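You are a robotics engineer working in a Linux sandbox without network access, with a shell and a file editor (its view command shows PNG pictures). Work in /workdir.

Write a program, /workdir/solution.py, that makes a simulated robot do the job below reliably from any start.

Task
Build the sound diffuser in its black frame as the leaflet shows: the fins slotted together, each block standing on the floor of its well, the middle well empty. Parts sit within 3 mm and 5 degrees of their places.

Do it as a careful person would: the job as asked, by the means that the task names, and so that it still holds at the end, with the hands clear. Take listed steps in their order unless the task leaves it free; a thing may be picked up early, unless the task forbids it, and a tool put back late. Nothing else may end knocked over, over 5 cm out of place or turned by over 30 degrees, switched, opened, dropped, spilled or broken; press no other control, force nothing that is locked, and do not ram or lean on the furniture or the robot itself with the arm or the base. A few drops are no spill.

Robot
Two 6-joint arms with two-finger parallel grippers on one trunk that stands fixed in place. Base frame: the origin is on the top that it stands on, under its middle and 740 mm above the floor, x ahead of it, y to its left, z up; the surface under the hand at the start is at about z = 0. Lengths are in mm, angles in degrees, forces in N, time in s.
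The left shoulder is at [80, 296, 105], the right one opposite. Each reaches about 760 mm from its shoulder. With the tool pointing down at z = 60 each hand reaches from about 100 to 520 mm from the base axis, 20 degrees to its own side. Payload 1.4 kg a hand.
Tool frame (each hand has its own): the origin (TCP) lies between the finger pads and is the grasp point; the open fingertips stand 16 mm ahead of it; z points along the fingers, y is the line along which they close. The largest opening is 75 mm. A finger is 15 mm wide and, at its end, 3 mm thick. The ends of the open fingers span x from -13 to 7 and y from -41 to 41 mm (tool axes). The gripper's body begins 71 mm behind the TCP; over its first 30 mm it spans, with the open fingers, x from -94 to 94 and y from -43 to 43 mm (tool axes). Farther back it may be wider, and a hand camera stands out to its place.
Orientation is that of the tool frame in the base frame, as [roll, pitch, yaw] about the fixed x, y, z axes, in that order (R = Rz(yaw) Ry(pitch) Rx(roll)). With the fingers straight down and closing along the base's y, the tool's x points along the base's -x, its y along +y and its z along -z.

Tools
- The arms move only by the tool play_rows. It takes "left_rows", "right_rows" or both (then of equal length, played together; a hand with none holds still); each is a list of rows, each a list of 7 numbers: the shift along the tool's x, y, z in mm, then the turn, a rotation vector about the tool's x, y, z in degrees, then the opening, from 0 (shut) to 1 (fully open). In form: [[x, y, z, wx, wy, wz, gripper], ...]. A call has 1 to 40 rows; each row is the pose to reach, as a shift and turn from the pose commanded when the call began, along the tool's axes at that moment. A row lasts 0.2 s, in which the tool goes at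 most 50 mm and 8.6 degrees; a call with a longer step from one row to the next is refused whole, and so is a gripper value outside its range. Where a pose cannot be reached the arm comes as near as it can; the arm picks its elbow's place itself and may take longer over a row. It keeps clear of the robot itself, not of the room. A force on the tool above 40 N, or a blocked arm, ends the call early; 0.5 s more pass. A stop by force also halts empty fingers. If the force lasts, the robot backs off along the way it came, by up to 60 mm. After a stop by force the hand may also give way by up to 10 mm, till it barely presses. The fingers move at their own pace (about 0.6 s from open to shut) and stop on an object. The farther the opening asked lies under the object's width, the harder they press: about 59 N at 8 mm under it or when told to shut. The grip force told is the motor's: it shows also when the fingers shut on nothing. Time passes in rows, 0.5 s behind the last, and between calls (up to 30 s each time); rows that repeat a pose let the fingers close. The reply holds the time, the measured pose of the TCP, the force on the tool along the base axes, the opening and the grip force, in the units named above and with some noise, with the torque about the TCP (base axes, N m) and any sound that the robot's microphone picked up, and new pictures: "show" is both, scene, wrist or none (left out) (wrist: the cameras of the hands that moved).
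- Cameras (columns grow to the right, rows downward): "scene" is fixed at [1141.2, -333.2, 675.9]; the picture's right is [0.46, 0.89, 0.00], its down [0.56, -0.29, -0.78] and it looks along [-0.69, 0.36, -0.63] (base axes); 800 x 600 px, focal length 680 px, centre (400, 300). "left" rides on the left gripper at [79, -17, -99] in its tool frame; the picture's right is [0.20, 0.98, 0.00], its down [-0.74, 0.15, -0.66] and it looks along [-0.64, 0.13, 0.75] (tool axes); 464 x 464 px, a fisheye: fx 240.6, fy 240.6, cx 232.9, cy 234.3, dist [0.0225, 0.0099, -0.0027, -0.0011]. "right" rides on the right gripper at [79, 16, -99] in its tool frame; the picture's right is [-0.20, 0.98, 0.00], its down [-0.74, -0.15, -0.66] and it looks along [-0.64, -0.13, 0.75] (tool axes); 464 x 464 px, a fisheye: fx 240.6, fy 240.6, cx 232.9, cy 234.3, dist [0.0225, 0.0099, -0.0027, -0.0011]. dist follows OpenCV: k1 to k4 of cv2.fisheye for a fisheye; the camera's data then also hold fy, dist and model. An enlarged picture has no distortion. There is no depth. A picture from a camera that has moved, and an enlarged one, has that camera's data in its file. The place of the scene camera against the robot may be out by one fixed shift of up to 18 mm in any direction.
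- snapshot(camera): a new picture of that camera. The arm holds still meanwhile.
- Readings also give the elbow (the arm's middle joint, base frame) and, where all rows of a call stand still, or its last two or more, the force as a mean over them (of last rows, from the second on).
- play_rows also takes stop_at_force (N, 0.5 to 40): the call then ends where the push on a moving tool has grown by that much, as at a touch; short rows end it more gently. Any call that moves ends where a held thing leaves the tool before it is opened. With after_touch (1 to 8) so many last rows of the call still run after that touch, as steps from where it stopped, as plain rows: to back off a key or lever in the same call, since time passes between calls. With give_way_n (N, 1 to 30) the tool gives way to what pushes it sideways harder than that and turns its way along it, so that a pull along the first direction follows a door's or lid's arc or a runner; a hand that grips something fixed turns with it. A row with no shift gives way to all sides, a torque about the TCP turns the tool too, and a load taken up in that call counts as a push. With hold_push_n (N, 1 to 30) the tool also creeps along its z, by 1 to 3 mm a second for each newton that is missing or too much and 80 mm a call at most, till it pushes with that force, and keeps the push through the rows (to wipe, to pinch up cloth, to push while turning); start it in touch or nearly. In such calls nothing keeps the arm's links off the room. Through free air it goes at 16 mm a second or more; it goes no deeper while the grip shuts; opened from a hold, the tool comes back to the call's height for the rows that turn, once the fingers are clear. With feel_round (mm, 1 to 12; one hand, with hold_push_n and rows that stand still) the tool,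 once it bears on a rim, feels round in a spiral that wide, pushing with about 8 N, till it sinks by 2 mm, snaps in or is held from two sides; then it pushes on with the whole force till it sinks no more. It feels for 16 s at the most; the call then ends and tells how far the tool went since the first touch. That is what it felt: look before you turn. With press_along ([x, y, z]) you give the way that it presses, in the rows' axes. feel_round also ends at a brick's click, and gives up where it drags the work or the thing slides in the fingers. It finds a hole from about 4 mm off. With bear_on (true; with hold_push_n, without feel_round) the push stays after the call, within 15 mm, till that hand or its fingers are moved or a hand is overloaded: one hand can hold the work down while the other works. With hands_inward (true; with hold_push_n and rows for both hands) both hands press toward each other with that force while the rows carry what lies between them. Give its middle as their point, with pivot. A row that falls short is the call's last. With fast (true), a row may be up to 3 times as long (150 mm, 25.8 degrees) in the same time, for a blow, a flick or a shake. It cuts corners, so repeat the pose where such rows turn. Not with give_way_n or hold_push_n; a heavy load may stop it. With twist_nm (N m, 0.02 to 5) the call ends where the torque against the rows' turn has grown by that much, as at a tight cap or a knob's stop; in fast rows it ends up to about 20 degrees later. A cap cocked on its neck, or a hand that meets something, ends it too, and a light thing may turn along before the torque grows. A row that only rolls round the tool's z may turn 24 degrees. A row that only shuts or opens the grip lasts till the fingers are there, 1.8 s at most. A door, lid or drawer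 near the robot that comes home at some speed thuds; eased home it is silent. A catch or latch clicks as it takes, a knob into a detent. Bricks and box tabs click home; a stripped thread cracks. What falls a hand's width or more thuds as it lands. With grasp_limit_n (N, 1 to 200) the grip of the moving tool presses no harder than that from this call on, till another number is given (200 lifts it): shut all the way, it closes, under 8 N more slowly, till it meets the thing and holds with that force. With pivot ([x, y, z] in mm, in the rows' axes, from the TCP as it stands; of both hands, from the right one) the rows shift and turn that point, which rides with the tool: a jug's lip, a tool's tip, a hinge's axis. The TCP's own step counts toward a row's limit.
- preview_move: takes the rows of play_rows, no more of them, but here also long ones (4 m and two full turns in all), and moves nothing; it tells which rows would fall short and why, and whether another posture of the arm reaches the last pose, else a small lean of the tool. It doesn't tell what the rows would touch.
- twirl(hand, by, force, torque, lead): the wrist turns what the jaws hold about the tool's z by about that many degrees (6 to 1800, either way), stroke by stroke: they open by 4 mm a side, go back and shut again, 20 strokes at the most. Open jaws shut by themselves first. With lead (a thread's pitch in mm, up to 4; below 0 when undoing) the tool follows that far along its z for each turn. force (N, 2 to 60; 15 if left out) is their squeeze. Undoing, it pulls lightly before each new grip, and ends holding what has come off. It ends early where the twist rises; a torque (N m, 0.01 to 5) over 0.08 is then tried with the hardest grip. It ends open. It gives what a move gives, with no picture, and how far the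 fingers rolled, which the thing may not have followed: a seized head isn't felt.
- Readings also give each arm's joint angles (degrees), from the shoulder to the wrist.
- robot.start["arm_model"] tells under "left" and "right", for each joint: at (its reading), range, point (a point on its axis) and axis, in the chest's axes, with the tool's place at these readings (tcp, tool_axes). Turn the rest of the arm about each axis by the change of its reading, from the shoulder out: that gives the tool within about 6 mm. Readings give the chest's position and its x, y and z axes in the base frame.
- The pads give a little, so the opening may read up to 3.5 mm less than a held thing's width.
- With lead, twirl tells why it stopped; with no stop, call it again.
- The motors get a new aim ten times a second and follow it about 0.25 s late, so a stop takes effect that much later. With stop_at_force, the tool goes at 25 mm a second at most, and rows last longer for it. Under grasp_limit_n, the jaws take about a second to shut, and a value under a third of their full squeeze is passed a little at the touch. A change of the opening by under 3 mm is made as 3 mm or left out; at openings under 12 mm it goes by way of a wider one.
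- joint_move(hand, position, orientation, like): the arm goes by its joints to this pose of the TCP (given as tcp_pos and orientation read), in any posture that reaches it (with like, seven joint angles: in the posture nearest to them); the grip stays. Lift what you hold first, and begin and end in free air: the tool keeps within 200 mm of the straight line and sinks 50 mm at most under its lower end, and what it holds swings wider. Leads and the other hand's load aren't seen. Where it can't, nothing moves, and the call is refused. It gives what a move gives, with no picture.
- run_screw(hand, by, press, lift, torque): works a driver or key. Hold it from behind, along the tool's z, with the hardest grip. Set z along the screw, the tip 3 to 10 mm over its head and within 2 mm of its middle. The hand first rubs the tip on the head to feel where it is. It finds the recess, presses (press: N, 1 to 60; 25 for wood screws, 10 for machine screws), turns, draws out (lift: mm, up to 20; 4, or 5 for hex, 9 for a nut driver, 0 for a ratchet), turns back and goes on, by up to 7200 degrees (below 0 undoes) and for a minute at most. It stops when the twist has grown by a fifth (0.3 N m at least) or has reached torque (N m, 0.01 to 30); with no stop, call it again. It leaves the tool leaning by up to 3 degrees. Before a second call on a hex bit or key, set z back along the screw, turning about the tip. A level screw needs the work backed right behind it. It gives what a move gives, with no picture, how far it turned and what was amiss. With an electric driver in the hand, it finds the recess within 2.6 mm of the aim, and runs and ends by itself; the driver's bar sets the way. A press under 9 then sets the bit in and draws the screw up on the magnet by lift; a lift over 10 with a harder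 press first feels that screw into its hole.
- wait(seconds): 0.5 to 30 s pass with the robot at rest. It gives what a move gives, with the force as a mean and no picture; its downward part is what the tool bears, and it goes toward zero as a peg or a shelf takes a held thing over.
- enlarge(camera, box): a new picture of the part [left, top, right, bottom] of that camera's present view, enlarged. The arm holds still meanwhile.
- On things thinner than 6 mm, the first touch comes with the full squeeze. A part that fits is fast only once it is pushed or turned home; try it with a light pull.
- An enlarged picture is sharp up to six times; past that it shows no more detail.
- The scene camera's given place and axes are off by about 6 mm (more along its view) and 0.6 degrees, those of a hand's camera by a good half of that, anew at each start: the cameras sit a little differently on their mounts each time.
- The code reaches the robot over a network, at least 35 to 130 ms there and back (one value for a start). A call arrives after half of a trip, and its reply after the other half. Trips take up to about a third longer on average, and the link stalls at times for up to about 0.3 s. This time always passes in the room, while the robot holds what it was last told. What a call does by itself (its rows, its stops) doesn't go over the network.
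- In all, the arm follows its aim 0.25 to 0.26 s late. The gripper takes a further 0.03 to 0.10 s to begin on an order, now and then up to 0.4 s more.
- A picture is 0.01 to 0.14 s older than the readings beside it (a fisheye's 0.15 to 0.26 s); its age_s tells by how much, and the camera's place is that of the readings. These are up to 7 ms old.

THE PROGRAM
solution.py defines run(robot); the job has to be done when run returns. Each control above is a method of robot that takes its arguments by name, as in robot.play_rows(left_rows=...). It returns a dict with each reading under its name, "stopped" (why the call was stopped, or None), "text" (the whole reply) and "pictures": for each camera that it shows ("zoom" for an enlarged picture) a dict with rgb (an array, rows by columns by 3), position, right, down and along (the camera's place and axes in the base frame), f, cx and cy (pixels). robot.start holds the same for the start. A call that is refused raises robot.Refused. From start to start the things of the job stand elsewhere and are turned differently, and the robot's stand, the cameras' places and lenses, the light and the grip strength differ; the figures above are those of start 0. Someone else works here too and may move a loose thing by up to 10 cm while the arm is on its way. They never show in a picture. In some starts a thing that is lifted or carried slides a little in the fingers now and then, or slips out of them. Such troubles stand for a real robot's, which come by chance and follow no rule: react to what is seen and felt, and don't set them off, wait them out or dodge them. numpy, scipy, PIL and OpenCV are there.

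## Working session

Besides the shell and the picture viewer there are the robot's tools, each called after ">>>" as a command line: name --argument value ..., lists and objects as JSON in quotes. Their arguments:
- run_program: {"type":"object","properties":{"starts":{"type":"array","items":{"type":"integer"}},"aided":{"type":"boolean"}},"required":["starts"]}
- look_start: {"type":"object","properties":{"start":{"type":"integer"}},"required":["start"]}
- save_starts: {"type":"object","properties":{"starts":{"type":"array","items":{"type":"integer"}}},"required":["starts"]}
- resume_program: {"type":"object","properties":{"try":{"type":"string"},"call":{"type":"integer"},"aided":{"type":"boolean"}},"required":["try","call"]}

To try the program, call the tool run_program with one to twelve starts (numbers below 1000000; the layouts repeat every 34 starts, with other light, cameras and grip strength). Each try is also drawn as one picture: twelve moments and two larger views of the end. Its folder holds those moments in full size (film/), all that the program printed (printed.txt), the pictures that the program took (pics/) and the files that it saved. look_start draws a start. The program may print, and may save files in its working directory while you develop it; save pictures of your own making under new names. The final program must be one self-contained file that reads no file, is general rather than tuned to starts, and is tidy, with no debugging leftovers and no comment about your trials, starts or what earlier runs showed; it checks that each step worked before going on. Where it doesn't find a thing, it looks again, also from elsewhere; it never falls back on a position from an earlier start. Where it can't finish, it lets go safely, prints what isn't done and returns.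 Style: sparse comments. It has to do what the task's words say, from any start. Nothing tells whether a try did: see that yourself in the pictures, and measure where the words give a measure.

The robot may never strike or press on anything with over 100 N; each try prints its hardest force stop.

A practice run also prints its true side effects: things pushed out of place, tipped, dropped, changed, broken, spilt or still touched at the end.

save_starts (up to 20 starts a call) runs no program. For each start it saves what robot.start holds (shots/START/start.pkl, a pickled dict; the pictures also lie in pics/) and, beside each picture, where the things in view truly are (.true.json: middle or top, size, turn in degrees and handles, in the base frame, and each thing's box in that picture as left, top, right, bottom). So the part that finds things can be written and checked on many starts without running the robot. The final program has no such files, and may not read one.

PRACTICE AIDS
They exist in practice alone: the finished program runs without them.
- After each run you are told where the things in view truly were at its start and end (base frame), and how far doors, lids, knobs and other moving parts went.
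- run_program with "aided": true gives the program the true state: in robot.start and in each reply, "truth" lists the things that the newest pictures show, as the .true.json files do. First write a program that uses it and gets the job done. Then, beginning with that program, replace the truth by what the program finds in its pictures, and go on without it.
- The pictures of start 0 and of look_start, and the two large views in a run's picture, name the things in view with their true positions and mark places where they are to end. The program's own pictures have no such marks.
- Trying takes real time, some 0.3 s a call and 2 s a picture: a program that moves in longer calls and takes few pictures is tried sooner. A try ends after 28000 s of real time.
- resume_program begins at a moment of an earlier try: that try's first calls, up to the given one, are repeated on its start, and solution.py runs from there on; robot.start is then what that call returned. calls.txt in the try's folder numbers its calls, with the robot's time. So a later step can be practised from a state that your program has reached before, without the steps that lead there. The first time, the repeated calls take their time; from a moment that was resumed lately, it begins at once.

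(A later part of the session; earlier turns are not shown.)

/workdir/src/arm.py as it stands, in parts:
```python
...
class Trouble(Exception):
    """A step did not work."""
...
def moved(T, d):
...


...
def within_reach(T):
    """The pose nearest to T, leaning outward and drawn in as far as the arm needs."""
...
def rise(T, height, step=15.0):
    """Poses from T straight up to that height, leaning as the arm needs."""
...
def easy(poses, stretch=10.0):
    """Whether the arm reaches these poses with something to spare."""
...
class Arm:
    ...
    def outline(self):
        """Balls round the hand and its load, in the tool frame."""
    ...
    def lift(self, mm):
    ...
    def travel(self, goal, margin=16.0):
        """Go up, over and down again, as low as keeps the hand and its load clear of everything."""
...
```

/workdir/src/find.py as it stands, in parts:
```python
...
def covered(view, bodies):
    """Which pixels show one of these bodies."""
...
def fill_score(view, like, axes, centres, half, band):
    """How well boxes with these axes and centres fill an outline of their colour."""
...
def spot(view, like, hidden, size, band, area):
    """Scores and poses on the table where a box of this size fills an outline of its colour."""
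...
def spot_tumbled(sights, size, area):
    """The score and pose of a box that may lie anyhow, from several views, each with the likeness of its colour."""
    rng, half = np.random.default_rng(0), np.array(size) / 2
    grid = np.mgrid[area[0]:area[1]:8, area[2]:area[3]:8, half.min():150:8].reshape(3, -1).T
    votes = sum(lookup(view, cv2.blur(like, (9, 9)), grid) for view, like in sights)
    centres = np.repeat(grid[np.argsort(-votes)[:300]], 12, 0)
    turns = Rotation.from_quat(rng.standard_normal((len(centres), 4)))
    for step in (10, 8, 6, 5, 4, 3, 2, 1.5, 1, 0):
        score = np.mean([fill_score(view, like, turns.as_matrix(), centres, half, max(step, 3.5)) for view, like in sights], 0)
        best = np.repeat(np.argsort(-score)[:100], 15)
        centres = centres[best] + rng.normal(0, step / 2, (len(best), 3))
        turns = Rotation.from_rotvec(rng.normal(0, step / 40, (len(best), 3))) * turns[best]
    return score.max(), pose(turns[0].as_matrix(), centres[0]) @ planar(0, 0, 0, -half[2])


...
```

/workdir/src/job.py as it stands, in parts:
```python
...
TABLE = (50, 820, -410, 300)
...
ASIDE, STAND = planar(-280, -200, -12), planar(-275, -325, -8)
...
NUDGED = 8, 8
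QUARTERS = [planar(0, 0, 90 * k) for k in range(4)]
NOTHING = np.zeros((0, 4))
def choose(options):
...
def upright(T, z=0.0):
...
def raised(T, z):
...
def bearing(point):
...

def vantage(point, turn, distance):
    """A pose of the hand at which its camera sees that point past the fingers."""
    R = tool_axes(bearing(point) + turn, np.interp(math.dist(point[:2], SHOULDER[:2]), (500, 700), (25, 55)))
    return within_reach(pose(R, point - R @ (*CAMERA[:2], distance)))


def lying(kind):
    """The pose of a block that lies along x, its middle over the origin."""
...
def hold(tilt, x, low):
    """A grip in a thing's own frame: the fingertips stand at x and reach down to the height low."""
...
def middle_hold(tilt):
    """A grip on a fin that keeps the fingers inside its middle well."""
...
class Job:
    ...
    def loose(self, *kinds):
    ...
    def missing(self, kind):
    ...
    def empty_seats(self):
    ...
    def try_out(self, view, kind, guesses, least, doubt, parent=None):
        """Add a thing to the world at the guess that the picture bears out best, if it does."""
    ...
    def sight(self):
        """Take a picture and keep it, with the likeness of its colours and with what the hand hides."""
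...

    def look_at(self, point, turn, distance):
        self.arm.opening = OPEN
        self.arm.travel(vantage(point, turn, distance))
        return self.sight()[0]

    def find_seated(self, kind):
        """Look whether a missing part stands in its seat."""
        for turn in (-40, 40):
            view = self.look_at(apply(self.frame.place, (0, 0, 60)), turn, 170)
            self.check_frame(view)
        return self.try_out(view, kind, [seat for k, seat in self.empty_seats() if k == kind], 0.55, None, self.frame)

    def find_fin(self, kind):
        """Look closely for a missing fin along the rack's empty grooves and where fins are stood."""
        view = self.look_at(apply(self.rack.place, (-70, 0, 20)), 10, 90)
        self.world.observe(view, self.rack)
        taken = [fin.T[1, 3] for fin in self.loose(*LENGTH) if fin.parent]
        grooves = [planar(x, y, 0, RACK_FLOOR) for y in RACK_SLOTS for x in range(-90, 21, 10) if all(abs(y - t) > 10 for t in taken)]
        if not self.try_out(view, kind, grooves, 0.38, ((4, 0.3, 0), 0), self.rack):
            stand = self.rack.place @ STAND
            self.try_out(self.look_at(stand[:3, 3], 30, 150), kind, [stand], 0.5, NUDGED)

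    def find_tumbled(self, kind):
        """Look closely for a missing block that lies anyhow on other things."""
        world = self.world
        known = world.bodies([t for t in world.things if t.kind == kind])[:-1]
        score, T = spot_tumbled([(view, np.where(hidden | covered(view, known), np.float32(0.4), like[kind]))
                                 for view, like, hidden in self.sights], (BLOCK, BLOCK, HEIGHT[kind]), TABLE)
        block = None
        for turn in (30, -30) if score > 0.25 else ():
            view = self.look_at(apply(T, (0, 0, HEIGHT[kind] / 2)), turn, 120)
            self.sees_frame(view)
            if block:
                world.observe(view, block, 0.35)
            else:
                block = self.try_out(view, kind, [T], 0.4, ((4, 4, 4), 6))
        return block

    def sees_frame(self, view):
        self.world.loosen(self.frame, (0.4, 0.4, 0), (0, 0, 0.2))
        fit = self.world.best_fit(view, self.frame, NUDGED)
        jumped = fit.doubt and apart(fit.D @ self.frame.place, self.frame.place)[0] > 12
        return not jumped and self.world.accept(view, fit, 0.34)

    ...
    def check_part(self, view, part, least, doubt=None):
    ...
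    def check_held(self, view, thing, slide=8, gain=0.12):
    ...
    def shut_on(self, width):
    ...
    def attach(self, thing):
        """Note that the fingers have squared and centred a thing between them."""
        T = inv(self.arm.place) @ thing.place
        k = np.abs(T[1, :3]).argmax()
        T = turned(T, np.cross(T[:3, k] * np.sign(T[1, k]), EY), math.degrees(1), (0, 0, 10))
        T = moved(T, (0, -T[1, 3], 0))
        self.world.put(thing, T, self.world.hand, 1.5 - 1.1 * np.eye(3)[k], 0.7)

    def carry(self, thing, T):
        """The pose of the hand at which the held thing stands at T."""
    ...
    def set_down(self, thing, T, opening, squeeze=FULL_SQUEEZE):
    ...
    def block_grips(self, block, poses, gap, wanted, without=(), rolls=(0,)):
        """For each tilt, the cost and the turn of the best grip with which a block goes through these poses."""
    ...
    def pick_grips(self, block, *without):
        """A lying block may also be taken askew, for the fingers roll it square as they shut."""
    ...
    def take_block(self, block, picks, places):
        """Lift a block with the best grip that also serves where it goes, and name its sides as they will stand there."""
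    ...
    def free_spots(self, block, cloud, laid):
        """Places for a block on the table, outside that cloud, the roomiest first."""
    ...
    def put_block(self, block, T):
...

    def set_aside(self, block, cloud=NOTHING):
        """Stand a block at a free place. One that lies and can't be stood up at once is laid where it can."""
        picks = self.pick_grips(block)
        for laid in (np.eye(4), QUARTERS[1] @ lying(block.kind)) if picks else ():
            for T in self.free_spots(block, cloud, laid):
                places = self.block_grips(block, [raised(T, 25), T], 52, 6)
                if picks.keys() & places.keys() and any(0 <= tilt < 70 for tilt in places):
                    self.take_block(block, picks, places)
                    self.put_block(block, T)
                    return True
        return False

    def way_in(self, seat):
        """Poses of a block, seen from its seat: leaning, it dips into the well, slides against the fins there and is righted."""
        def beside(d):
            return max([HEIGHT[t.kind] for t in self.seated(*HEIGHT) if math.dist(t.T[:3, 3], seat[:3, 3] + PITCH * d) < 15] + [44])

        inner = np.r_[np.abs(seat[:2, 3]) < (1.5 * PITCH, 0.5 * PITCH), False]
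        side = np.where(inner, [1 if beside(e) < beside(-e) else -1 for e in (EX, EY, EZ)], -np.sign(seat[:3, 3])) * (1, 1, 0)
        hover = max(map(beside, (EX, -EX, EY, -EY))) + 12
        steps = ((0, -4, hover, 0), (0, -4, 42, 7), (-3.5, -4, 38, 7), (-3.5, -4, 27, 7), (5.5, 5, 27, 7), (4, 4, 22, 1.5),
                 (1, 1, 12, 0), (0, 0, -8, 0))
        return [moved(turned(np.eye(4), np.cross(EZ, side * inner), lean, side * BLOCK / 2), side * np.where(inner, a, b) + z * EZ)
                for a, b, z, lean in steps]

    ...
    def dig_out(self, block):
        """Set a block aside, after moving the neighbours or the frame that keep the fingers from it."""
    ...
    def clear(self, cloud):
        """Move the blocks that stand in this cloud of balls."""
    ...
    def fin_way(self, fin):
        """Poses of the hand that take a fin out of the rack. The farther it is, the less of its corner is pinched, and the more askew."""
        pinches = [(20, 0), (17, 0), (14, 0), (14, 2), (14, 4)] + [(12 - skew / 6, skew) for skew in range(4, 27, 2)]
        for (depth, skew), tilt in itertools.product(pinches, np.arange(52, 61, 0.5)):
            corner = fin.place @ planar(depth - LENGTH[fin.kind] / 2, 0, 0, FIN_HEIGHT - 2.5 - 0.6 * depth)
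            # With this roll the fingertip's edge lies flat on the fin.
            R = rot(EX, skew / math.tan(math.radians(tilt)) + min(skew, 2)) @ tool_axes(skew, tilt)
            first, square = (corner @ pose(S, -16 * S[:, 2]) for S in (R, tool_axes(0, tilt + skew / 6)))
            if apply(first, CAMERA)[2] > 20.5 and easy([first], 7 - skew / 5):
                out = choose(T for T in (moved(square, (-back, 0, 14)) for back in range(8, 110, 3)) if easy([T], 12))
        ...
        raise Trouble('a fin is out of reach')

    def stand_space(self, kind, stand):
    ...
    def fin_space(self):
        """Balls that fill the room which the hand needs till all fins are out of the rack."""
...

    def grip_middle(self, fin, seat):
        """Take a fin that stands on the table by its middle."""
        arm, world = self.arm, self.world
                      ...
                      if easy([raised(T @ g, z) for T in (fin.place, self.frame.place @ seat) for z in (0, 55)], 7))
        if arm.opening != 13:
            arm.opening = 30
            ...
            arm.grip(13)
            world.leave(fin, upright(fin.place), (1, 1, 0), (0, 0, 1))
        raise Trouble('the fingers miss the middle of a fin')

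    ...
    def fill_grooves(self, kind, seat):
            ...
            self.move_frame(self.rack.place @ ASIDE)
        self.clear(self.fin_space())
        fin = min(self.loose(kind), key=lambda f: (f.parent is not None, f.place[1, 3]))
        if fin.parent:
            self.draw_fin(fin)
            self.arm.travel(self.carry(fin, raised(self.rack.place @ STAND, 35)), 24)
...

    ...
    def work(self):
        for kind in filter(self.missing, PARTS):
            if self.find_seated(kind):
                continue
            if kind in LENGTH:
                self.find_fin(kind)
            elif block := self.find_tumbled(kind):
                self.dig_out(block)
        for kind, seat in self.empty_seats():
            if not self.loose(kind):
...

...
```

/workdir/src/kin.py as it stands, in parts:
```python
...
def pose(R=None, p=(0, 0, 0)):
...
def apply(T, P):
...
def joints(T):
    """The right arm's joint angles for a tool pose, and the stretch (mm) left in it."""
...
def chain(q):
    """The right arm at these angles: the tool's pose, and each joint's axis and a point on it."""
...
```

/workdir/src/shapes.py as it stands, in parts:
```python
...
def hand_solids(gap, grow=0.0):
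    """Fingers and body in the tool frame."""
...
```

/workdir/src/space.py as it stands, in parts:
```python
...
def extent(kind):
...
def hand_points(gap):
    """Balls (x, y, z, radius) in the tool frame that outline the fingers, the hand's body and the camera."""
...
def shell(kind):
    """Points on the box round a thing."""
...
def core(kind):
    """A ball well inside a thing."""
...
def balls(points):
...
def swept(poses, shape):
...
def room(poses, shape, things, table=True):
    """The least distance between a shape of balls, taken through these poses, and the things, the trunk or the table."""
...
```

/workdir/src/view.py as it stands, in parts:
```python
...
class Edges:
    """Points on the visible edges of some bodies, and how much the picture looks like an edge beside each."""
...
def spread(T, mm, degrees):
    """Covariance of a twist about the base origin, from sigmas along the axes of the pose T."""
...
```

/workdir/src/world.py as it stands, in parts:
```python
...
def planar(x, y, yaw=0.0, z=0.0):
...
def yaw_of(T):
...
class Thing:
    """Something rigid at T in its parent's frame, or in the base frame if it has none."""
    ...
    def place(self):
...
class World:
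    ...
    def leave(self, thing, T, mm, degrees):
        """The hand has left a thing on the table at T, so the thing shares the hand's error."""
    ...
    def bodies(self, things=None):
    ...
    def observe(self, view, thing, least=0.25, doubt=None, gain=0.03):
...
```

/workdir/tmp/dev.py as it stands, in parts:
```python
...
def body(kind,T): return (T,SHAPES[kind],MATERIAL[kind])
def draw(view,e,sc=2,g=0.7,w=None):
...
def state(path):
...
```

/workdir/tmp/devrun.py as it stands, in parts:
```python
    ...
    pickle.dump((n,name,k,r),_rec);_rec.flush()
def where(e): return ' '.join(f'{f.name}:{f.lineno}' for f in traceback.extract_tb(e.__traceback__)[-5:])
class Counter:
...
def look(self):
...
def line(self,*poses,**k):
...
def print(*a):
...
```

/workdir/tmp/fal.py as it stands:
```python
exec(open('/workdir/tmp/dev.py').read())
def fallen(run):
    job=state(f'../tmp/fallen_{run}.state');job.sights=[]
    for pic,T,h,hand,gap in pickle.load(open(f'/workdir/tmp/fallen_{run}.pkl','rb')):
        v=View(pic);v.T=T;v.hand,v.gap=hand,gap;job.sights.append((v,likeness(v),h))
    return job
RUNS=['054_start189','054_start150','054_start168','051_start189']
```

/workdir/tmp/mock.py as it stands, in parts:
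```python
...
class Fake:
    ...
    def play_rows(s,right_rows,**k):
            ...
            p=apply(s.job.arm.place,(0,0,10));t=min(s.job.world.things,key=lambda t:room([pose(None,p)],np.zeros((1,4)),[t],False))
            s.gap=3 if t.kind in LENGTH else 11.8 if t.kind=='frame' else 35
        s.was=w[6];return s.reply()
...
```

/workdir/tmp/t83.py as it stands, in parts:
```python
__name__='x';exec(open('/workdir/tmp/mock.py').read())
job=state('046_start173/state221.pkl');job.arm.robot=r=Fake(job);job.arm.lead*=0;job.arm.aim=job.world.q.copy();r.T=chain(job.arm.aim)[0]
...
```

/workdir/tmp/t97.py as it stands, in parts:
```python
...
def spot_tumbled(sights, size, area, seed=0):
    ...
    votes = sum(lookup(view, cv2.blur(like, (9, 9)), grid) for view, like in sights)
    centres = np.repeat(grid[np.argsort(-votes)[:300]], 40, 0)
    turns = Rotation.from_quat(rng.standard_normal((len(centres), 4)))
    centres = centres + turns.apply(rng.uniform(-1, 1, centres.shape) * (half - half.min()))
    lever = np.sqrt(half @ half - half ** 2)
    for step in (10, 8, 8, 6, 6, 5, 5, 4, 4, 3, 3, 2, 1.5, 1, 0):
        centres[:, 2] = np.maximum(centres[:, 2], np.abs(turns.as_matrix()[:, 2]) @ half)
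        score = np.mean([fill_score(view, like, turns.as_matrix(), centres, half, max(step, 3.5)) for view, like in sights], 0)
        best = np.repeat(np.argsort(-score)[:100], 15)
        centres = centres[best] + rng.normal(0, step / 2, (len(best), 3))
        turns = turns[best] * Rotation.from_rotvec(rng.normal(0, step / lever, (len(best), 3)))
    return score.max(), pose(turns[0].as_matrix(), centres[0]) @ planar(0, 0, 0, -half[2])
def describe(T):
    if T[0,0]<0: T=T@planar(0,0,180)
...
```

```bash
cd /workdir && cat > tmp/t98.py <<'E'
__name__='x';exec(open('/workdir/tmp/t97.py').read())
ims=[]
for run in RUNS:
    job=fallen(run);w=job.world;kind='long' if job.missing('long') else 'short'
    known=w.bodies([t for t in w.things if t is not job.frame])[:-1]
    S=[(v,np.where(h|covered(v,known),np.float32(.4),l['fin']+l['maple'])) for v,l,h in job.sights[:6]]
    s,T=spot_tumbled(S,np.ptp(extent(kind),axis=0),TABLE,0);print(run,kind,round(s,2),*describe(T))
    v=job.sights[5][0];B=w.bodies()[:-1]+[(v.hand,hand_solids(v.gap,1.),'hand')];fits=[]
    for G in (T,T@pose(rot(EX,180),(0,0,34))):
        b=[body(kind,G)]+B;f=Fit(v,b,[0],spread(G@planar(0,0,0,17),(8,4,5),(12,6,4)));print('    ',round(f.quality,2),f.count,*describe(f.D@G));fits.append((f.quality,f.D@G))
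    G=max(fits,key=lambda f:f[0])[1];ims.append(draw(v,Edges(v,[body(kind,G)]+B,[0],3,4),1.5,.9)[:400])
cv2.imwrite('tmp/a.jpg',np.vstack([np.hstack(ims[:2]),np.hstack(ims[2:])]))
E
python tmp/t98.py
```

```text
054_start189 long 0.72 [674. 106.   6.] yaw 10 pitch -1 roll 83
     0.57 100 [677. 104.   4.] yaw 9 pitch -1 roll 90
     0.68 101 [675. 104.   4.] yaw 9 pitch -1 roll -90
054_start150 short 0.62 [726. -84.  14.] yaw 4 pitch 4 roll -79
     0.62 53 [721. -91.  17.] yaw -4 pitch 0 roll -90
     0.68 53 [721. -91.  17.] yaw -4 pitch 0 roll 90
054_start168 short 0.61 [643. -25.  38.] yaw 66 pitch -28 roll -114
     0.34 83 [640. -20.  38.] yaw 59 pitch -30 roll -104
     0.19 154 [642. -33.  41.] yaw 68 pitch -26 roll 79
051_start189 long 0.68 [726.  30.  32.] yaw 1 pitch -3 roll 180
     0.44 159 [725.  30.  32.] yaw 1 pitch 0 roll 177
     0.54 160 [724.  29.  33.] yaw 1 pitch -1 roll -3
```

View /workdir/tmp/a.jpg

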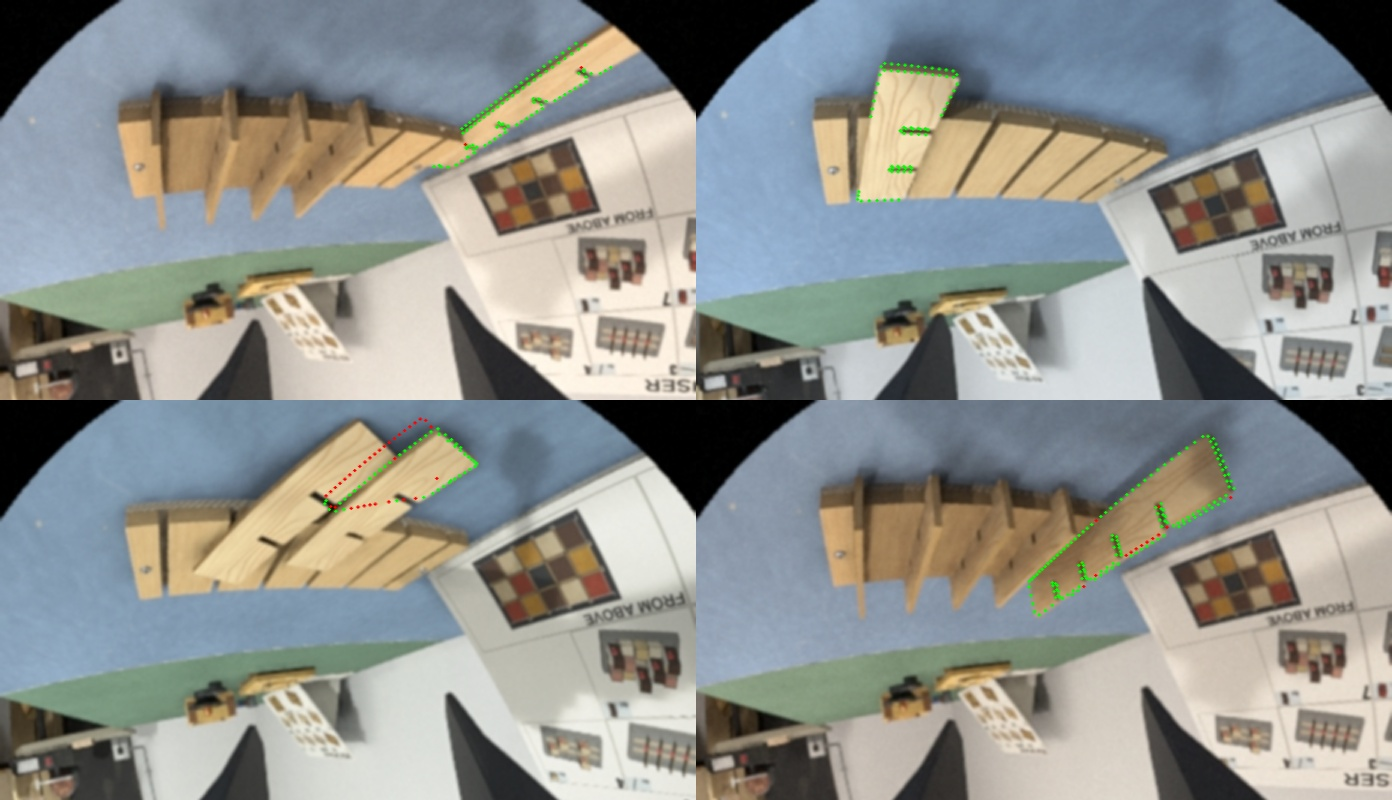

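```bash
cd /workdir
cat > tmp/t99.py <<'E'
exec(open('/workdir/tmp/fal.py').read())
job=fallen('054_start189');w=job.world;fixed=[t for t in w.things if t.kind not in HEIGHT]
for kind,seat in (SEATS[1],SEATS[3]):
  for sign in (1,-1):
    for tilt in (20,48):
        grip=pose(rot(EX,-90*sign),(0,0,17))@hold(tilt,14-LENGTH[kind]/2,-3);rows=[]
        for y in range(100,-381,-40):
            row=''
            for x in range(400,700,20):
                n=0
                for yaw in range(-180,180,15):
                    T=planar(x,y,yaw,50);P=T@grip
                    if easy([P,raised(P,25),P@pose(None,(0,0,-30))]) and room([P,P@pose(None,(0,0,-30))],hand_points(52),fixed)>8 and any(easy([raised(S@g,z) for S in (T,job.frame.place@seat) for z in (0,55)],7) for g in map(middle_hold,range(10,54,6))): n+=1
                row+=str(min(n,9)) if n else '.'
            rows.append(row)
        print(kind,sign,tilt);print(' '.join(rows))
E
python tmp/t99.py
```

```text
long 1 20
..222221....... ..11111111..... ....1111111.... .......11111... .....1111...... ............... ............... ............... ............... ............... ............... ............... ...............
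long 1 48
111112232...... .....22222..... ....11111111... .....11111111.. .........1111.. .......111..... ............... ............... ............... ............... ............... ............... ...............
long -1 20
............... ............... ............... ............... ............... ............... ............... ............... ............... ............... ............... ............... .........111111
long -1 48
............... ............... ............... ............... ............... ............... ............... ............... ............... ............... ............... .........111111 ..........11223
short 1 20
11233221....... .122222211..... .1111112221.... ....11211111... .....111...11.. ...........111. ............... ............... ............... ............... ............... ............... ...............
short 1 48
112233432...... 1112223332..... ..1122222231... ..11111122221.. .....11111111.. ......11....... ............111 ............... ............... ............... ............... ............... ...............
short -1 20
............... ............... ............... ............... ............... ............... ............... ............... ............... ............... ..............1 ........11..122 .......11122221
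short -1 48
............... ............... ............... ............... ............... ............... ............... ............... ............... ..............1 .............12 .......11122233 .......11222333
```

```bash
cd /workdir && cat > tmp/t100.py <<'E'
exec(open('/workdir/tmp/fal.py').read())
job=fallen('054_start189');w=job.world;fixed=[t for t in w.things if t.kind not in HEIGHT]
kind,seat=SEATS[1]
for z in (50,86):
  for sign in (1,-1):
    grip=pose(rot(EX,-90*sign),(0,0,17))@hold(48,14-LENGTH[kind]/2,-3)
    for x,y in ((540,0),(600,0)):
      print('z',z,'sign',sign,x,y,'bearing',round(bearing((x,y))))
      for yaw in range(-60,121,20):
        T=planar(x,y,yaw,z);P=T@grip;q,s=joints(P)
        if easy([P]) or z==50 and x==600: print('   ',yaw,q.round(),round(s),easy([P]),round(room([P],hand_points(52),fixed)),[t for t in range(10,54,6) if easy([raised(S@middle_hold(t),z) for S in (T,job.frame.place@seat) for z in (0,55)],7)])
E
python tmp/t100.py
```

```text
z 50 sign 1 540 0 bearing 32
    20 [ 57.  52. 105. -67. 169. -90.] 156 True 17 [40, 46, 52]
    40 [ 52.  43. 127. -80. 144. -90.] 232 True 17 [40, 46, 52]
    100 [ 13.  42. 129. -81.  45. -90.] 238 True -13 []
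    120 [  7.  51. 108. -68.  19. -90.] 163 True -14 []
z 50 sign 1 600 0 bearing 29
    -60 [ 43.  93.  14. 164. 125.  90.] -334 False -11 []
    -40 [ 48.  93.  14. 163. 140.  90.] -272 False -20 []
    -20 [ 51.  93.  14. 163. 157.  90.] -196 False -37 []
    0 [ 53.  93.  14. 163. 175.  90.] -112 False 17 [52]
    20 [ 51.  57.  94. -60. 163. -90.] 121 True 17 [52]
    40 [ 45.  47. 116. -73. 137. -90.] 193 True -2 [52]
    60 [ 34.  43. 128. -80. 106. -90.] 234 True -9 [52]
    80 [ 21.  43. 126. -80.  73. -90.] 229 True -24 []
    100 [ 11.  49. 113. -71.  43. -90.] 180 True -16 []
    120 [  6.  59.  88. -57.  18. -90.] 104 True -12 []
z 50 sign -1 540 0 bearing 32
    -60 [ 57.  53. 102. -65. 165.  90.] 147 True 17 []
    -40 [ 53.  44. 125. -79. 141.  90.] 225 True 17 []
    40 [  7.  50. 110. -70.  15.  90.] 172 True -13 [40, 46, 52]
z 50 sign -1 600 0 bearing 29
    -60 [ 52.  58.  91. -59. 160.  90.] 112 True 17 []
    -40 [ 46.  48. 114. -72. 134.  90.] 186 True 17 []
    -20 [ 36.  43. 127. -80. 104.  90.] 232 True 9 []
    0 [ 23.  43. 127. -80.  71.  90.] 232 True -19 [52]
    20 [ 12.  48. 115. -72.  40.  90.] 187 True -19 [52]
    40 [  7.  58.  91. -59.  15.  90.] 113 True -13 [52]
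    60 [  5.  93.  14. 163.   7. -90.] -120 False -12 [52]
    80 [  7.  93.  14. 163.  25. -90.] -204 False -10 []
    100 [ 11.  93.  14. 164.  41. -90.] -279 False -9 []
    120 [ 15.  93.  14. 164.  57. -90.] -339 False -14 []
z 86 sign 1 540 0 bearing 32
    20 [ 57.  46. 106. -61. 169. -90.] 158 True 53 [46, 52]
    40 [ 52.  35. 128. -73. 144. -90.] 235 True 44 [46, 52]
    60 [ 40.  30. 141. -80. 112. -90.] 285 True 16 [46, 52]
    80 [ 25.  29. 141. -81.  77. -90.] 287 True 5 []
    100 [ 13.  35. 129. -74.  45. -90.] 241 True 5 []
    120 [  7.  45. 108. -63.  19. -90.] 165 True 8 []
z 86 sign 1 600 0 bearing 29
    20 [ 51.  51.  94. -55. 163. -90.] 122 True 53 [52]
    40 [ 45.  40. 117. -67. 137. -90.] 195 True 33 [52]
    60 [ 34.  35. 128. -73. 106. -90.] 237 True 18 []
    80 [ 21.  36. 127. -73.  73. -90.] 232 True 5 []
    100 [ 11.  42. 113. -65.  43. -90.] 182 True 5 []
    120 [  6.  54.  88. -52.  18. -90.] 106 True 10 []
z 86 sign -1 540 0 bearing 32
    -60 [ 57.  47. 103. -60. 165.  90.] 149 True 53 []
    -40 [ 53.  36. 126. -72. 141.  90.] 228 True 53 []
    -20 [ 42.  30. 140. -80. 110.  90.] 281 True 38 []
    0 [ 27.  29. 142. -81.  75.  90.] 289 True 6 [46, 52]
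    20 [ 14.  34. 131. -75.  42.  90.] 248 True 5 [46, 52]
    40 [  7.  43. 111. -64.  15.  90.] 174 True 9 [46, 52]
z 86 sign -1 600 0 bearing 29
    -60 [ 52.  53.  91. -54. 160.  90.] 114 True 46 []
    -40 [ 46.  41. 115. -66. 134.  90.] 189 True 53 []
    -20 [ 36.  35. 128. -73. 104.  90.] 235 True 26 []
    0 [ 23.  35. 128. -73.  71.  90.] 235 True 10 []
    20 [ 12.  41. 115. -66.  40.  90.] 189 True 5 [52]
    40 [  7.  52.  92. -54.  15.  90.] 115 True 11 [52]
```

```bash
cd /workdir && cat > tmp/t99.py <<'E'
exec(open('/workdir/tmp/fal.py').read())
job=fallen('054_start189');w=job.world;fixed=[t for t in w.things if t.kind not in HEIGHT]
for kind,seat in (SEATS[1],SEATS[3]):
  for sign in (1,-1):
    for tilt in (20,48):
        grip=pose(rot(EX,-90*sign),(0,0,17))@hold(tilt,14-LENGTH[kind]/2,-3);rows=[]
        for y in range(100,-141,-40):
            row=''
            for x in range(400,700,20):
                n=0
                for yaw in range(-90,121,15):
                    T=planar(x,y,yaw,50);P=T@grip;C=T@hold(52,22-LENGTH[kind]/2,12)
                    if easy([P,raised(P,25),P@pose(None,(0,0,-30)),C,raised(C,40)]) and room([P,P@pose(None,(0,0,-30)),C],hand_points(52),fixed)>8: n+=1
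                row+=str(min(n,9)) if n else '.'
            rows.append(row)
        print(kind,sign,tilt,' '.join(rows))
E
python tmp/t99.py
```

```text
long 1 20 ..22222222211.. ..1111111222211 ....11111112221 .......11111111 .....1111.....1 ............... ...............
long 1 48 111112233333321 .....2222222222 ....11111112222 .....1111111222 .........111111 .......111..... ...............
long -1 20 ............... ............... ............... ............... ............... ............... ...............
long -1 48 .........11.... ............... ............... ............... ............... ............... ...............
short 1 20 11233322211.... .122223223221.. .1111112222221. ....11211112211 .....1.....1112 ...........1111 ...............
short 1 48 112233444321... 11122233333321. ..1122222233331 ..1111112222222 .....1111111111 ......11....... ............111
short -1 20 ............... ............... ............... ............... ............... ............... ...............
short -1 48 .......11...... ............... ............... ............... ............... ............... ...............
```

```bash
cd /workdir && sed -i 's/planar(x,y,yaw,50)/planar(x,y,yaw,int(sys.argv[1]))/; s/range(400,700,20)/range(400,660,20)/; s/for sign in (1,-1)/for sign in (-1,)/' tmp/t99.py && for z in 68 86 104; do echo z $z; python tmp/t99.py $z; done
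```

```text
z 68
long -1 20 ....1....1... ............. ............. ............. ............. ............. .............
long -1 48 .......111... ............. ............. ............. ............. ............. .............
short -1 20 ..1..112111.. ............. ............. ............. ............. ............. .............
short -1 48 .....111..1.. ............. ............. ............. ............. ............. .............
z 86
long -1 20 2233333221111 .1.1121112221 ......1111... ..11......... ............. ............. .....1.......
long -1 48 1.11123443333 1......211222 11......11.11 .........111. ............. ......11..... .......11111.
short -1 20 3333333221... 221232222211. ............1 ............1 ............. ............. ...1.........
short -1 48 33344443332.. ....122223331 ......111111. ........1.1.. ........1.... ............. .....11..111.
z 104
long -1 20 333333321111. 2223222222211 1122333332222 1112233333322 ...1123322222 ...1112333322 ...1112233333
long -1 48 2244444433332 1224444444433 1122345553333 ..11122444433 ..11122444444 .....12245544 .....11122444
short -1 20 333333222.... 34332222211.. 2233333222211 1223333333222 .112233322221 .111223333222 .111223333332
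short -1 48 55444433321.. 245544444332. 2233555444433 2212244444333 1112234544443 1112223555444 ...1112245554
```

```bash
cd /workdir && python - <<'E'
s=open('src/find.py').read()
a=s.index("    centres = np.repeat(grid[np.argsort(-votes)[:300]], 12, 0)");b=s.index("    return score.max(), pose(turns[0]")
s=s[:a]+'''    centres = np.repeat(grid[np.argsort(-votes)[:300]], 40, 0)
    turns = Rotation.from_quat(rng.standard_normal((len(centres), 4)))
    centres = centres + turns.apply(rng.uniform(-1, 1, centres.shape) * (half - half.min()))
    lever = np.sqrt(half @ half - half ** 2)
    for step in (10, 8, 8, 6, 6, 5, 5, 4, 4, 3, 3, 2, 1.5, 1, 0):
        axes = turns.as_matrix()
        centres[:, 2] = np.maximum(centres[:, 2], np.abs(axes[:, 2]) @ half)
        score = np.mean([fill_score(view, like, axes, centres, half, max(step, 3.5)) for view, like in sights], 0)
        best = np.repeat(np.argsort(-score)[:100], 15)
        centres = centres[best] + rng.normal(0, step / 2, (len(best), 3))
        turns = turns[best] * Rotation.from_rotvec(rng.normal(0, step / lever, (len(best), 3)))
'''+s[b:]
open('src/find.py','w').write(s)

s=open('src/job.py').read()
def rep(a,b):
    global s
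    assert s.count(a)==1,a
    s=s.replace(a,b)
def between_(a,b,new):
    global s
    i=s.index(a);j=s.index(b,i);s=s[:i]+new+s[j:]
between_("    def look_at(","    def find_seated(",'''    def look_at(self, point, turn, distance):
        arm = self.arm
        arm.opening = OPEN
        goals = (vantage(point, turn, distance + more) for more in range(0, 200, 40))
        arm.travel(choose(T for T in goals if room([T], arm.outline(), self.world.things) > 12))
        return self.sight()[0]

''')
between_("        if not self.try_out(view, kind, grooves","    def sees_frame(",'''        stand = self.rack.place @ STAND
        return (self.try_out(view, kind, grooves, 0.38, ((4, 0.3, 0), 0), self.rack) or
                self.try_out(self.look_at(stand[:3, 3], 30, 150), kind, [stand], 0.5, NUDGED))

    def find_tumbled(self, kind):
        """Look closely for a missing part that lies anyhow on other things."""
        world, size = self.world, np.ptp(extent(kind), axis=0)
        known = world.bodies([t for t in world.things if t.kind == kind or kind in LENGTH and t is not self.frame])[:-1]
        colours = ('fin', 'maple') if kind in LENGTH else (kind,)
        score, T = spot_tumbled([(view, np.where(hidden | covered(view, known), np.float32(0.4), sum(map(like.get, colours))))
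                                 for view, like, hidden in self.sights], size, TABLE)
        if T[:2, 0] @ (T[:2, 3] - SHOULDER[:2]) < 0:
            T = T @ QUARTERS[2]
        part = None
        for turn in (30, -30) if score > 0.25 else ():
            view = self.look_at(apply(T, size * EZ / 2), turn, 120)
            self.sees_frame(view)
            if part:
                world.observe(view, part, 0.35)
            else:
                part = self.try_out(view, kind, [T, T @ pose(rot(EX, 180), size * EZ)], 0.4, ((5, 4, 4), 6))
        return part

''')
rep("        T = moved(T, (0, -T[1, 3], 0))\n","        T = moved(T, -apply(T, core(thing.kind)[0, :3]) * EY)\n")
between_("    def set_aside(","    def way_in(",'''    def shift_block(self, block, spots):
        """Bring a block to the first of these places that a grip serves."""
        picks = self.pick_grips(block)
        for T in spots if picks else ():
            places = self.block_grips(block, [raised(T, 25), T], 52, 6)
            if picks.keys() & places.keys() and any(0 <= tilt < 70 for tilt in places):
                self.take_block(block, picks, places)
                self.put_block(block, T)
                return True
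        return False

    def set_aside(self, block, cloud=NOTHING):
        """Stand a block at a free place. One that lies and can't be stood up at once is laid where it can."""
        return any(self.shift_block(block, self.free_spots(block, cloud, laid)) for laid in (np.eye(4), QUARTERS[1] @ lying(block.kind)))

''')
rep("pinches = [(20, 0), (17, 0), (14, 0), (14, 2), (14, 4)] + [(12 - skew / 6, skew) for skew in range(4, 27, 2)]",
    "pinches = [(depth, 0) for depth in range(26, 13, -3)] + [(14, 2), (14, 4)] + [(12 - skew / 6, skew) for skew in range(4, 27, 2)]")
between_("    def grip_middle(","        if arm.opening != 13:",'''    def edge_grip(self, fin):
        """A grip across a lying fin, near an end and as deep as what it lies on allows, if there is one."""
        fixed = [t for t in self.world.others(fin) if t.kind not in HEIGHT]
        face = pose(rot(EX, -math.copysign(90, fin.place[2, 1])), EZ * FIN_HEIGHT / 2)
        for low, tilt, end in itertools.product((-8, -5, -2), range(20, 57, 2), QUARTERS[::2]):
            grip = face @ end @ hold(tilt, 14 - LENGTH[fin.kind] / 2, low)
            T = fin.place @ grip
            if easy([T, raised(T, 15)], 6) and room([T], hand_points(46), fixed) > -2:
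                return grip

    def perch(self, fin, grip, block):
        """A pose of a fin on top of this block, to which the grip brings it and from which it can be pinched anew, if there is one."""
        others = self.world.others(fin, block)
        for yaw in sorted(range(-165, 181, 15), key=abs):
            T = planar(*block.place[:2, 3], yaw, HEIGHT[block.kind])
            poses = [T @ grip, T @ grip @ pose(None, -30 * EZ), outward(T) @ hold(52, 22 - LENGTH[fin.kind] / 2, 12)]
            if (easy([raised(P, z) for P in poses for z in (0, 30)]) and room(poses, hand_points(52), others) > 12
                    and room([T], balls(shell(fin.kind)), others) > 12):
                return T

    def right_fin(self, fin):
        """Take a lying fin by its edges and stand it on a walnut block, where the level hand is clear of the table."""
        arm, world, grip = self.arm, self.world, self.edge_grip(fin)
        if grip is None:
            raise Trouble('a lying fin is out of reach')
        cloud = np.vstack([self.fin_space(), swept(rise(fin.place @ grip, 100, 30), hand_points(52))])
        self.clear(cloud)
        walnuts = [block for block in self.loose('walnut') if abs(block.place[2, 2]) > 0.99]
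        if all(self.perch(fin, grip, block) is None for block in walnuts):
            grid = (Thing('walnut', planar(x, y, bearing((x, y)))) for x in range(420, 580, 25) for y in range(-100, 101, 25))
            spots = [spot.T for spot in grid if room([np.eye(4)], cloud, [spot], False) > 15
                     and room([spot.T], balls(shell('walnut')), world.things, False) > 30 and self.perch(fin, grip, spot) is not None]
            any(self.shift_block(block, spots) for block in walnuts)
        block, perch = choose((block, T) for block in walnuts if (T := self.perch(fin, grip, block)) is not None)
        arm.opening = 52
        arm.travel(within_reach(raised(fin.place @ grip, 30)))
        self.check_part(arm.look(), fin, 0.3, NUDGED)
        arm.line(raised(fin.place @ grip, 12), raised(fin.place @ grip, -3), mm=4, learn=0)
        self.shut_on(FIN_HEIGHT)
        self.attach(fin)
        arm.lift(30)
        arm.travel(self.carry(fin, raised(perch, 25)), 24)
        view = arm.look()
        self.check_part(view, block, 0.25, NUDGED)
        self.check_held(view, fin)
        self.set_down(fin, planar(*block.place[:2, 3], yaw_of(perch), perch[2, 3]), 52)
        fin.T = outward(fin.T)
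        arm.line(arm.place @ pose(None, -30 * EZ), mm=5, learn=0)

    def middle_grip(self, fin, seat):
        """A grip on the middle of a standing fin that also serves in its seat, if there is one."""
        return next((g for g in map(middle_hold, range(10, 42, 2))
                     if easy([raised(T @ g, z) for T in (fin.place, self.frame.place @ seat) for z in (0, 55)], 7)), None)

    def grip_middle(self, fin, seat):
        """Take a standing fin by its middle."""
        arm, world = self.arm, self.world
        grip, foot = self.middle_grip(fin, seat), fin.place[2, 3]
        if grip is None:
            raise Trouble('the middle of a fin is out of reach')
''')
rep("world.leave(fin, upright(fin.place), (1, 1, 0), (0, 0, 1))","world.leave(fin, upright(fin.place, foot), (1, 1, 0), (0, 0, 1))")
rep('''        fin = min(self.loose(kind), key=lambda f: (f.parent is not None, f.place[1, 3]))
        if fin.parent:
''','''        fin = min(self.loose(kind), key=lambda f: (f.place[2, 2] < 0.8 and self.edge_grip(f) is None, bool(f.parent), f.place[1, 3]))
        if fin.place[2, 2] < 0.8:
            self.right_fin(fin)
        if self.middle_grip(fin, seat) is None:
''')
rep('''            if self.find_seated(kind):
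                continue
            if kind in LENGTH:
                self.find_fin(kind)
            elif block := self.find_tumbled(kind):
                self.dig_out(block)
''','''            if not (self.find_seated(kind) or kind in LENGTH and self.find_fin(kind)):
                part = self.find_tumbled(kind)
                if part and kind in HEIGHT:
                    self.dig_out(part)
''')
rep('''        if T[:2, 0] @ (T[:2, 3] - SHOULDER[:2]) < 0:
            T = T @ QUARTERS[2]
        part = None
''','''        T, part = outward(T), None
''')
rep('''def vantage(''','''def outward(T):
    """The pose, turned end for end if its x points toward the shoulder."""
    return T if T[:2, 0] @ (T[:2, 3] - SHOULDER[:2]) > 0 else T @ QUARTERS[2]


def vantage(''')
open('src/job.py','w').write(s)
s=open('tmp/mock.py').read()
s=s.replace("s.gap=3 if t.kind in LENGTH else","s.gap=(3 if t.place[2,2]>.8 else 33) if t.kind in LENGTH else")
open('tmp/mock.py','w').write(s)
E
cat > tmp/t101.py <<'E'
"""t101.py STATE N SEED: lay a fin at random and plan its recovery"""
__name__='x';exec(open('/workdir/tmp/mock.py').read())
path,n,seed=sys.argv[1],int(sys.argv[2]),int(sys.argv[3]);rng=np.random.default_rng(seed);bad=0
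for i in range(n):
    job=state(path);job.arm.robot=r=Fake(job);job.arm.lead*=0;job.arm.aim=job.world.q.copy();r.T=chain(job.arm.aim)[0]
    kind=job.empty_seats()[0][0];b=min(job.loose(kind),key=lambda f:f.T[1,3]);home=b.place;L=LENGTH[kind]
    while True:
        if i%2: x,y,yaw=home[0,3]-rng.uniform(15,110),home[1,3]+rng.uniform(-25,25),rng.normal(0,10)
        else: x,y,yaw=rng.uniform(400,720),rng.uniform(-385,100),rng.normal(0,30)
        flat=pose(rot(EX,rng.choice([90,-90])))@planar(0,0,0,-17)
        T=next((T for z in (2,16,20,38,54) for T in [planar(x,y,yaw,z)@flat] if room([T],balls(shell(kind)),job.world.others(b),False)>-.1),None)
        if T is not None and (T[2,3]<17 or not i%2): break
    job.world.put(b,outward(T),None,1,1);c=apply(T,(0,0,17));t=time.process_time()
    class Done(Exception): pass
    def release(part,*a):
        Job.release(job,part,*a)
        if part is b: raise Done
    job.release=release
    try: job.work()
    except Done: print('ok',r.n,round(time.process_time()-t),end='; ')
    except Exception as e: bad+=1;print('\n',kind,c.round(),'yaw',round(yaw),'r',round(math.dist(c[:2],SHOULDER[:2])),round(T[2,1]),repr(e)[:55],' '.join(f'{f.name}' for f in traceback.extract_tb(e.__traceback__)[-3:]),flush=True)
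print('\nbad',bad,'of',n)
E
./build.sh tmp/devrun.py && python tmp/smoke.py | tail -1; (python tmp/t101.py 054_start189/state052.pkl 24 0 > tmp/o1.txt 2>&1 &  python tmp/t101.py 054_start150/state149.pkl 24 1 > tmp/o2.txt 2>&1; wait); cat tmp/o1.txt tmp/o2.txt | grep .
```

```text
smoke ok
 long [ 604. -254.   38.] yaw 19 r 546 1 Trouble('a pose is out of reach') draw_fin line posture
 long [675.  92.  16.] yaw 13 r 729 1 Trouble('a place is out of reach') fill_grooves right_fin choose
 long [ 633. -121.    2.] yaw -38 r 601 1 Trouble('a place is out of reach') fill_grooves right_fin choose
 long [752.  90.  16.] yaw -2 r 794 -1 Trouble('a lying fin is out of reach') work fill_grooves right_fin
 long [ 633. -300.   38.] yaw -16 r 573 1 Trouble('a pose is out of reach') draw_fin line posture
 long [723.  68.  16.] yaw -1 r 759 -1 Trouble('a lying fin is out of reach') work fill_grooves right_fin
 long [440. -60.  54.] yaw 11 r 449 1 Trouble('a place is out of reach') fill_grooves right_fin choose
 long [715.  97.  16.] yaw -9 r 766 -1 Trouble('a lying fin is out of reach') work fill_grooves right_fin
ok 26 2; 
 long [739.  83.  16.] yaw 2 r 780 1 Trouble('a lying fin is out of reach') work fill_grooves right_fin
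 long [ 499. -149.   38.] yaw -4 r 464 1 Trouble('the fingers missed') fill_grooves right_fin shut_on
ok 26 2; 
 long [ 590. -221.   54.] yaw 8 r 536 1 Trouble('a pose is out of reach') draw_fin line posture
ok 26 2; 
 long [666.  -3.  54.] yaw -36 r 675 -1 Trouble('a lying fin is out of reach') work fill_grooves right_fin
 long [746.  64.  16.] yaw 4 r 777 -1 Trouble('a lying fin is out of reach') work fill_grooves right_fin
 long [544.   1.   2.] yaw -36 r 570 -1 Trouble('a lying fin is out of reach') work fill_grooves right_fin
 long [714.  57.  16.] yaw 17 r 745 1 Trouble('a place is out of reach') fill_grooves right_fin choose
ok 26 2; 
 long [662.  65.  16.] yaw -22 r 704 1 Trouble('a lying fin is out of reach') work fill_grooves right_fin
 long [601.  65.   2.] yaw 30 r 653 1 Trouble('a place is out of reach') fill_grooves right_fin choose
ok 26 2; ok 26 2; 
 long [705.  73.  16.] yaw -6 r 745 -1 Trouble('a lying fin is out of reach') work fill_grooves right_fin
bad 18 of 24
ok 26 2; ok 26 2; ok 26 2; ok 26 2; ok 35 3; 
 short [710. -89.  16.] yaw 0 r 683 1 Trouble('a place is out of reach') fill_grooves right_fin choose
ok 26 2; ok 26 2; ok 43 5; ok 26 2; 
 short [420. -74.   2.] yaw -37 r 425 1 Trouble('a place is out of reach') fill_grooves right_fin choose
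ok 26 2; ok 26 2; ok 26 2; ok 34 3; 
 short [648. -59.  16.] yaw 0 r 636 1 Trouble('a place is out of reach') fill_grooves right_fin choose
ok 35 3; 
 short [661. -60.  16.] yaw 2 r 647 1 Trouble('a place is out of reach') fill_grooves right_fin choose
 short [605.   5.   2.] yaw -49 r 624 1 Trouble('a lying fin is out of reach') work fill_grooves right_fin
ok 26 2; ok 34 3; 
 short [642. -61.  16.] yaw -1 r 629 1 Trouble('a place is out of reach') fill_grooves right_fin choose
 short [479. -12.   2.] yaw -49 r 508 -1 Trouble('a lying fin is out of reach') work fill_grooves right_fin
ok 35 3; 
bad 7 of 24
```

```bash
cd /workdir && python - <<'E'
s=open('src/job.py').read()
def rep(a,b):
    global s
    assert s.count(a)==1,a
    s=s.replace(a,b)
rep("cloud = np.vstack([self.fin_space(), swept(rise(fin.place @ grip, 100, 30), hand_points(52))])",
    "cloud = np.vstack([self.stand_space(fin.kind, self.rack.place @ STAND), swept(rise(fin.place @ grip, 100, 30), hand_points(52))])")
rep('''        self.clear(self.fin_space())
        fin = min(''','''        fin = min(''')
rep('''        if fin.place[2, 2] < 0.8:
            self.right_fin(fin)
''','''        if fin.parent:
            self.clear(self.fin_space())
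        elif fin.place[2, 2] < 0.8:
            self.right_fin(fin)
''')
rep("for P in poses for z in (0, 30)]) and room(poses","for P in poses for z in (0, 60)]) and room(poses")
open('src/job.py','w').write(s)
E
(python tmp/t101.py 054_start189/state052.pkl 24 0 > tmp/o1.txt 2>&1 &  python tmp/t101.py 054_start150/state149.pkl 24 1 > tmp/o2.txt 2>&1; wait); cat tmp/o1.txt tmp/o2.txt | grep . | grep -v "lying fin is out"
```

```text
ok 33 3; ok 33 3; 
 long [ 633. -121.    2.] yaw -38 r 601 1 Trouble('a place is out of reach') fill_grooves right_fin choose
ok 33 3; 
ok 41 4; 
ok 26 2; 
 long [ 499. -149.   38.] yaw -4 r 464 1 Trouble('the fingers missed') fill_grooves right_fin shut_on
ok 26 2; ok 33 3; ok 26 2; 
ok 33 2; ok 26 2; 
ok 33 3; ok 26 2; ok 26 2; 
bad 11 of 24
ok 26 2; ok 26 2; ok 26 2; ok 26 2; ok 28 3; ok 33 3; ok 26 2; ok 26 2; ok 43 5; ok 26 2; ok 42 4; ok 26 2; ok 26 2; ok 26 2; ok 34 3; 
 short [648. -59.  16.] yaw 0 r 636 1 Trouble('a place is out of reach') fill_grooves right_fin choose
ok 27 3; 
 short [661. -60.  16.] yaw 2 r 647 1 Trouble('a place is out of reach') fill_grooves right_fin choose
ok 26 2; ok 27 3; 
 short [642. -61.  16.] yaw -1 r 629 1 Trouble('a place is out of reach') fill_grooves right_fin choose
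ok 33 3; 
bad 5 of 24
```

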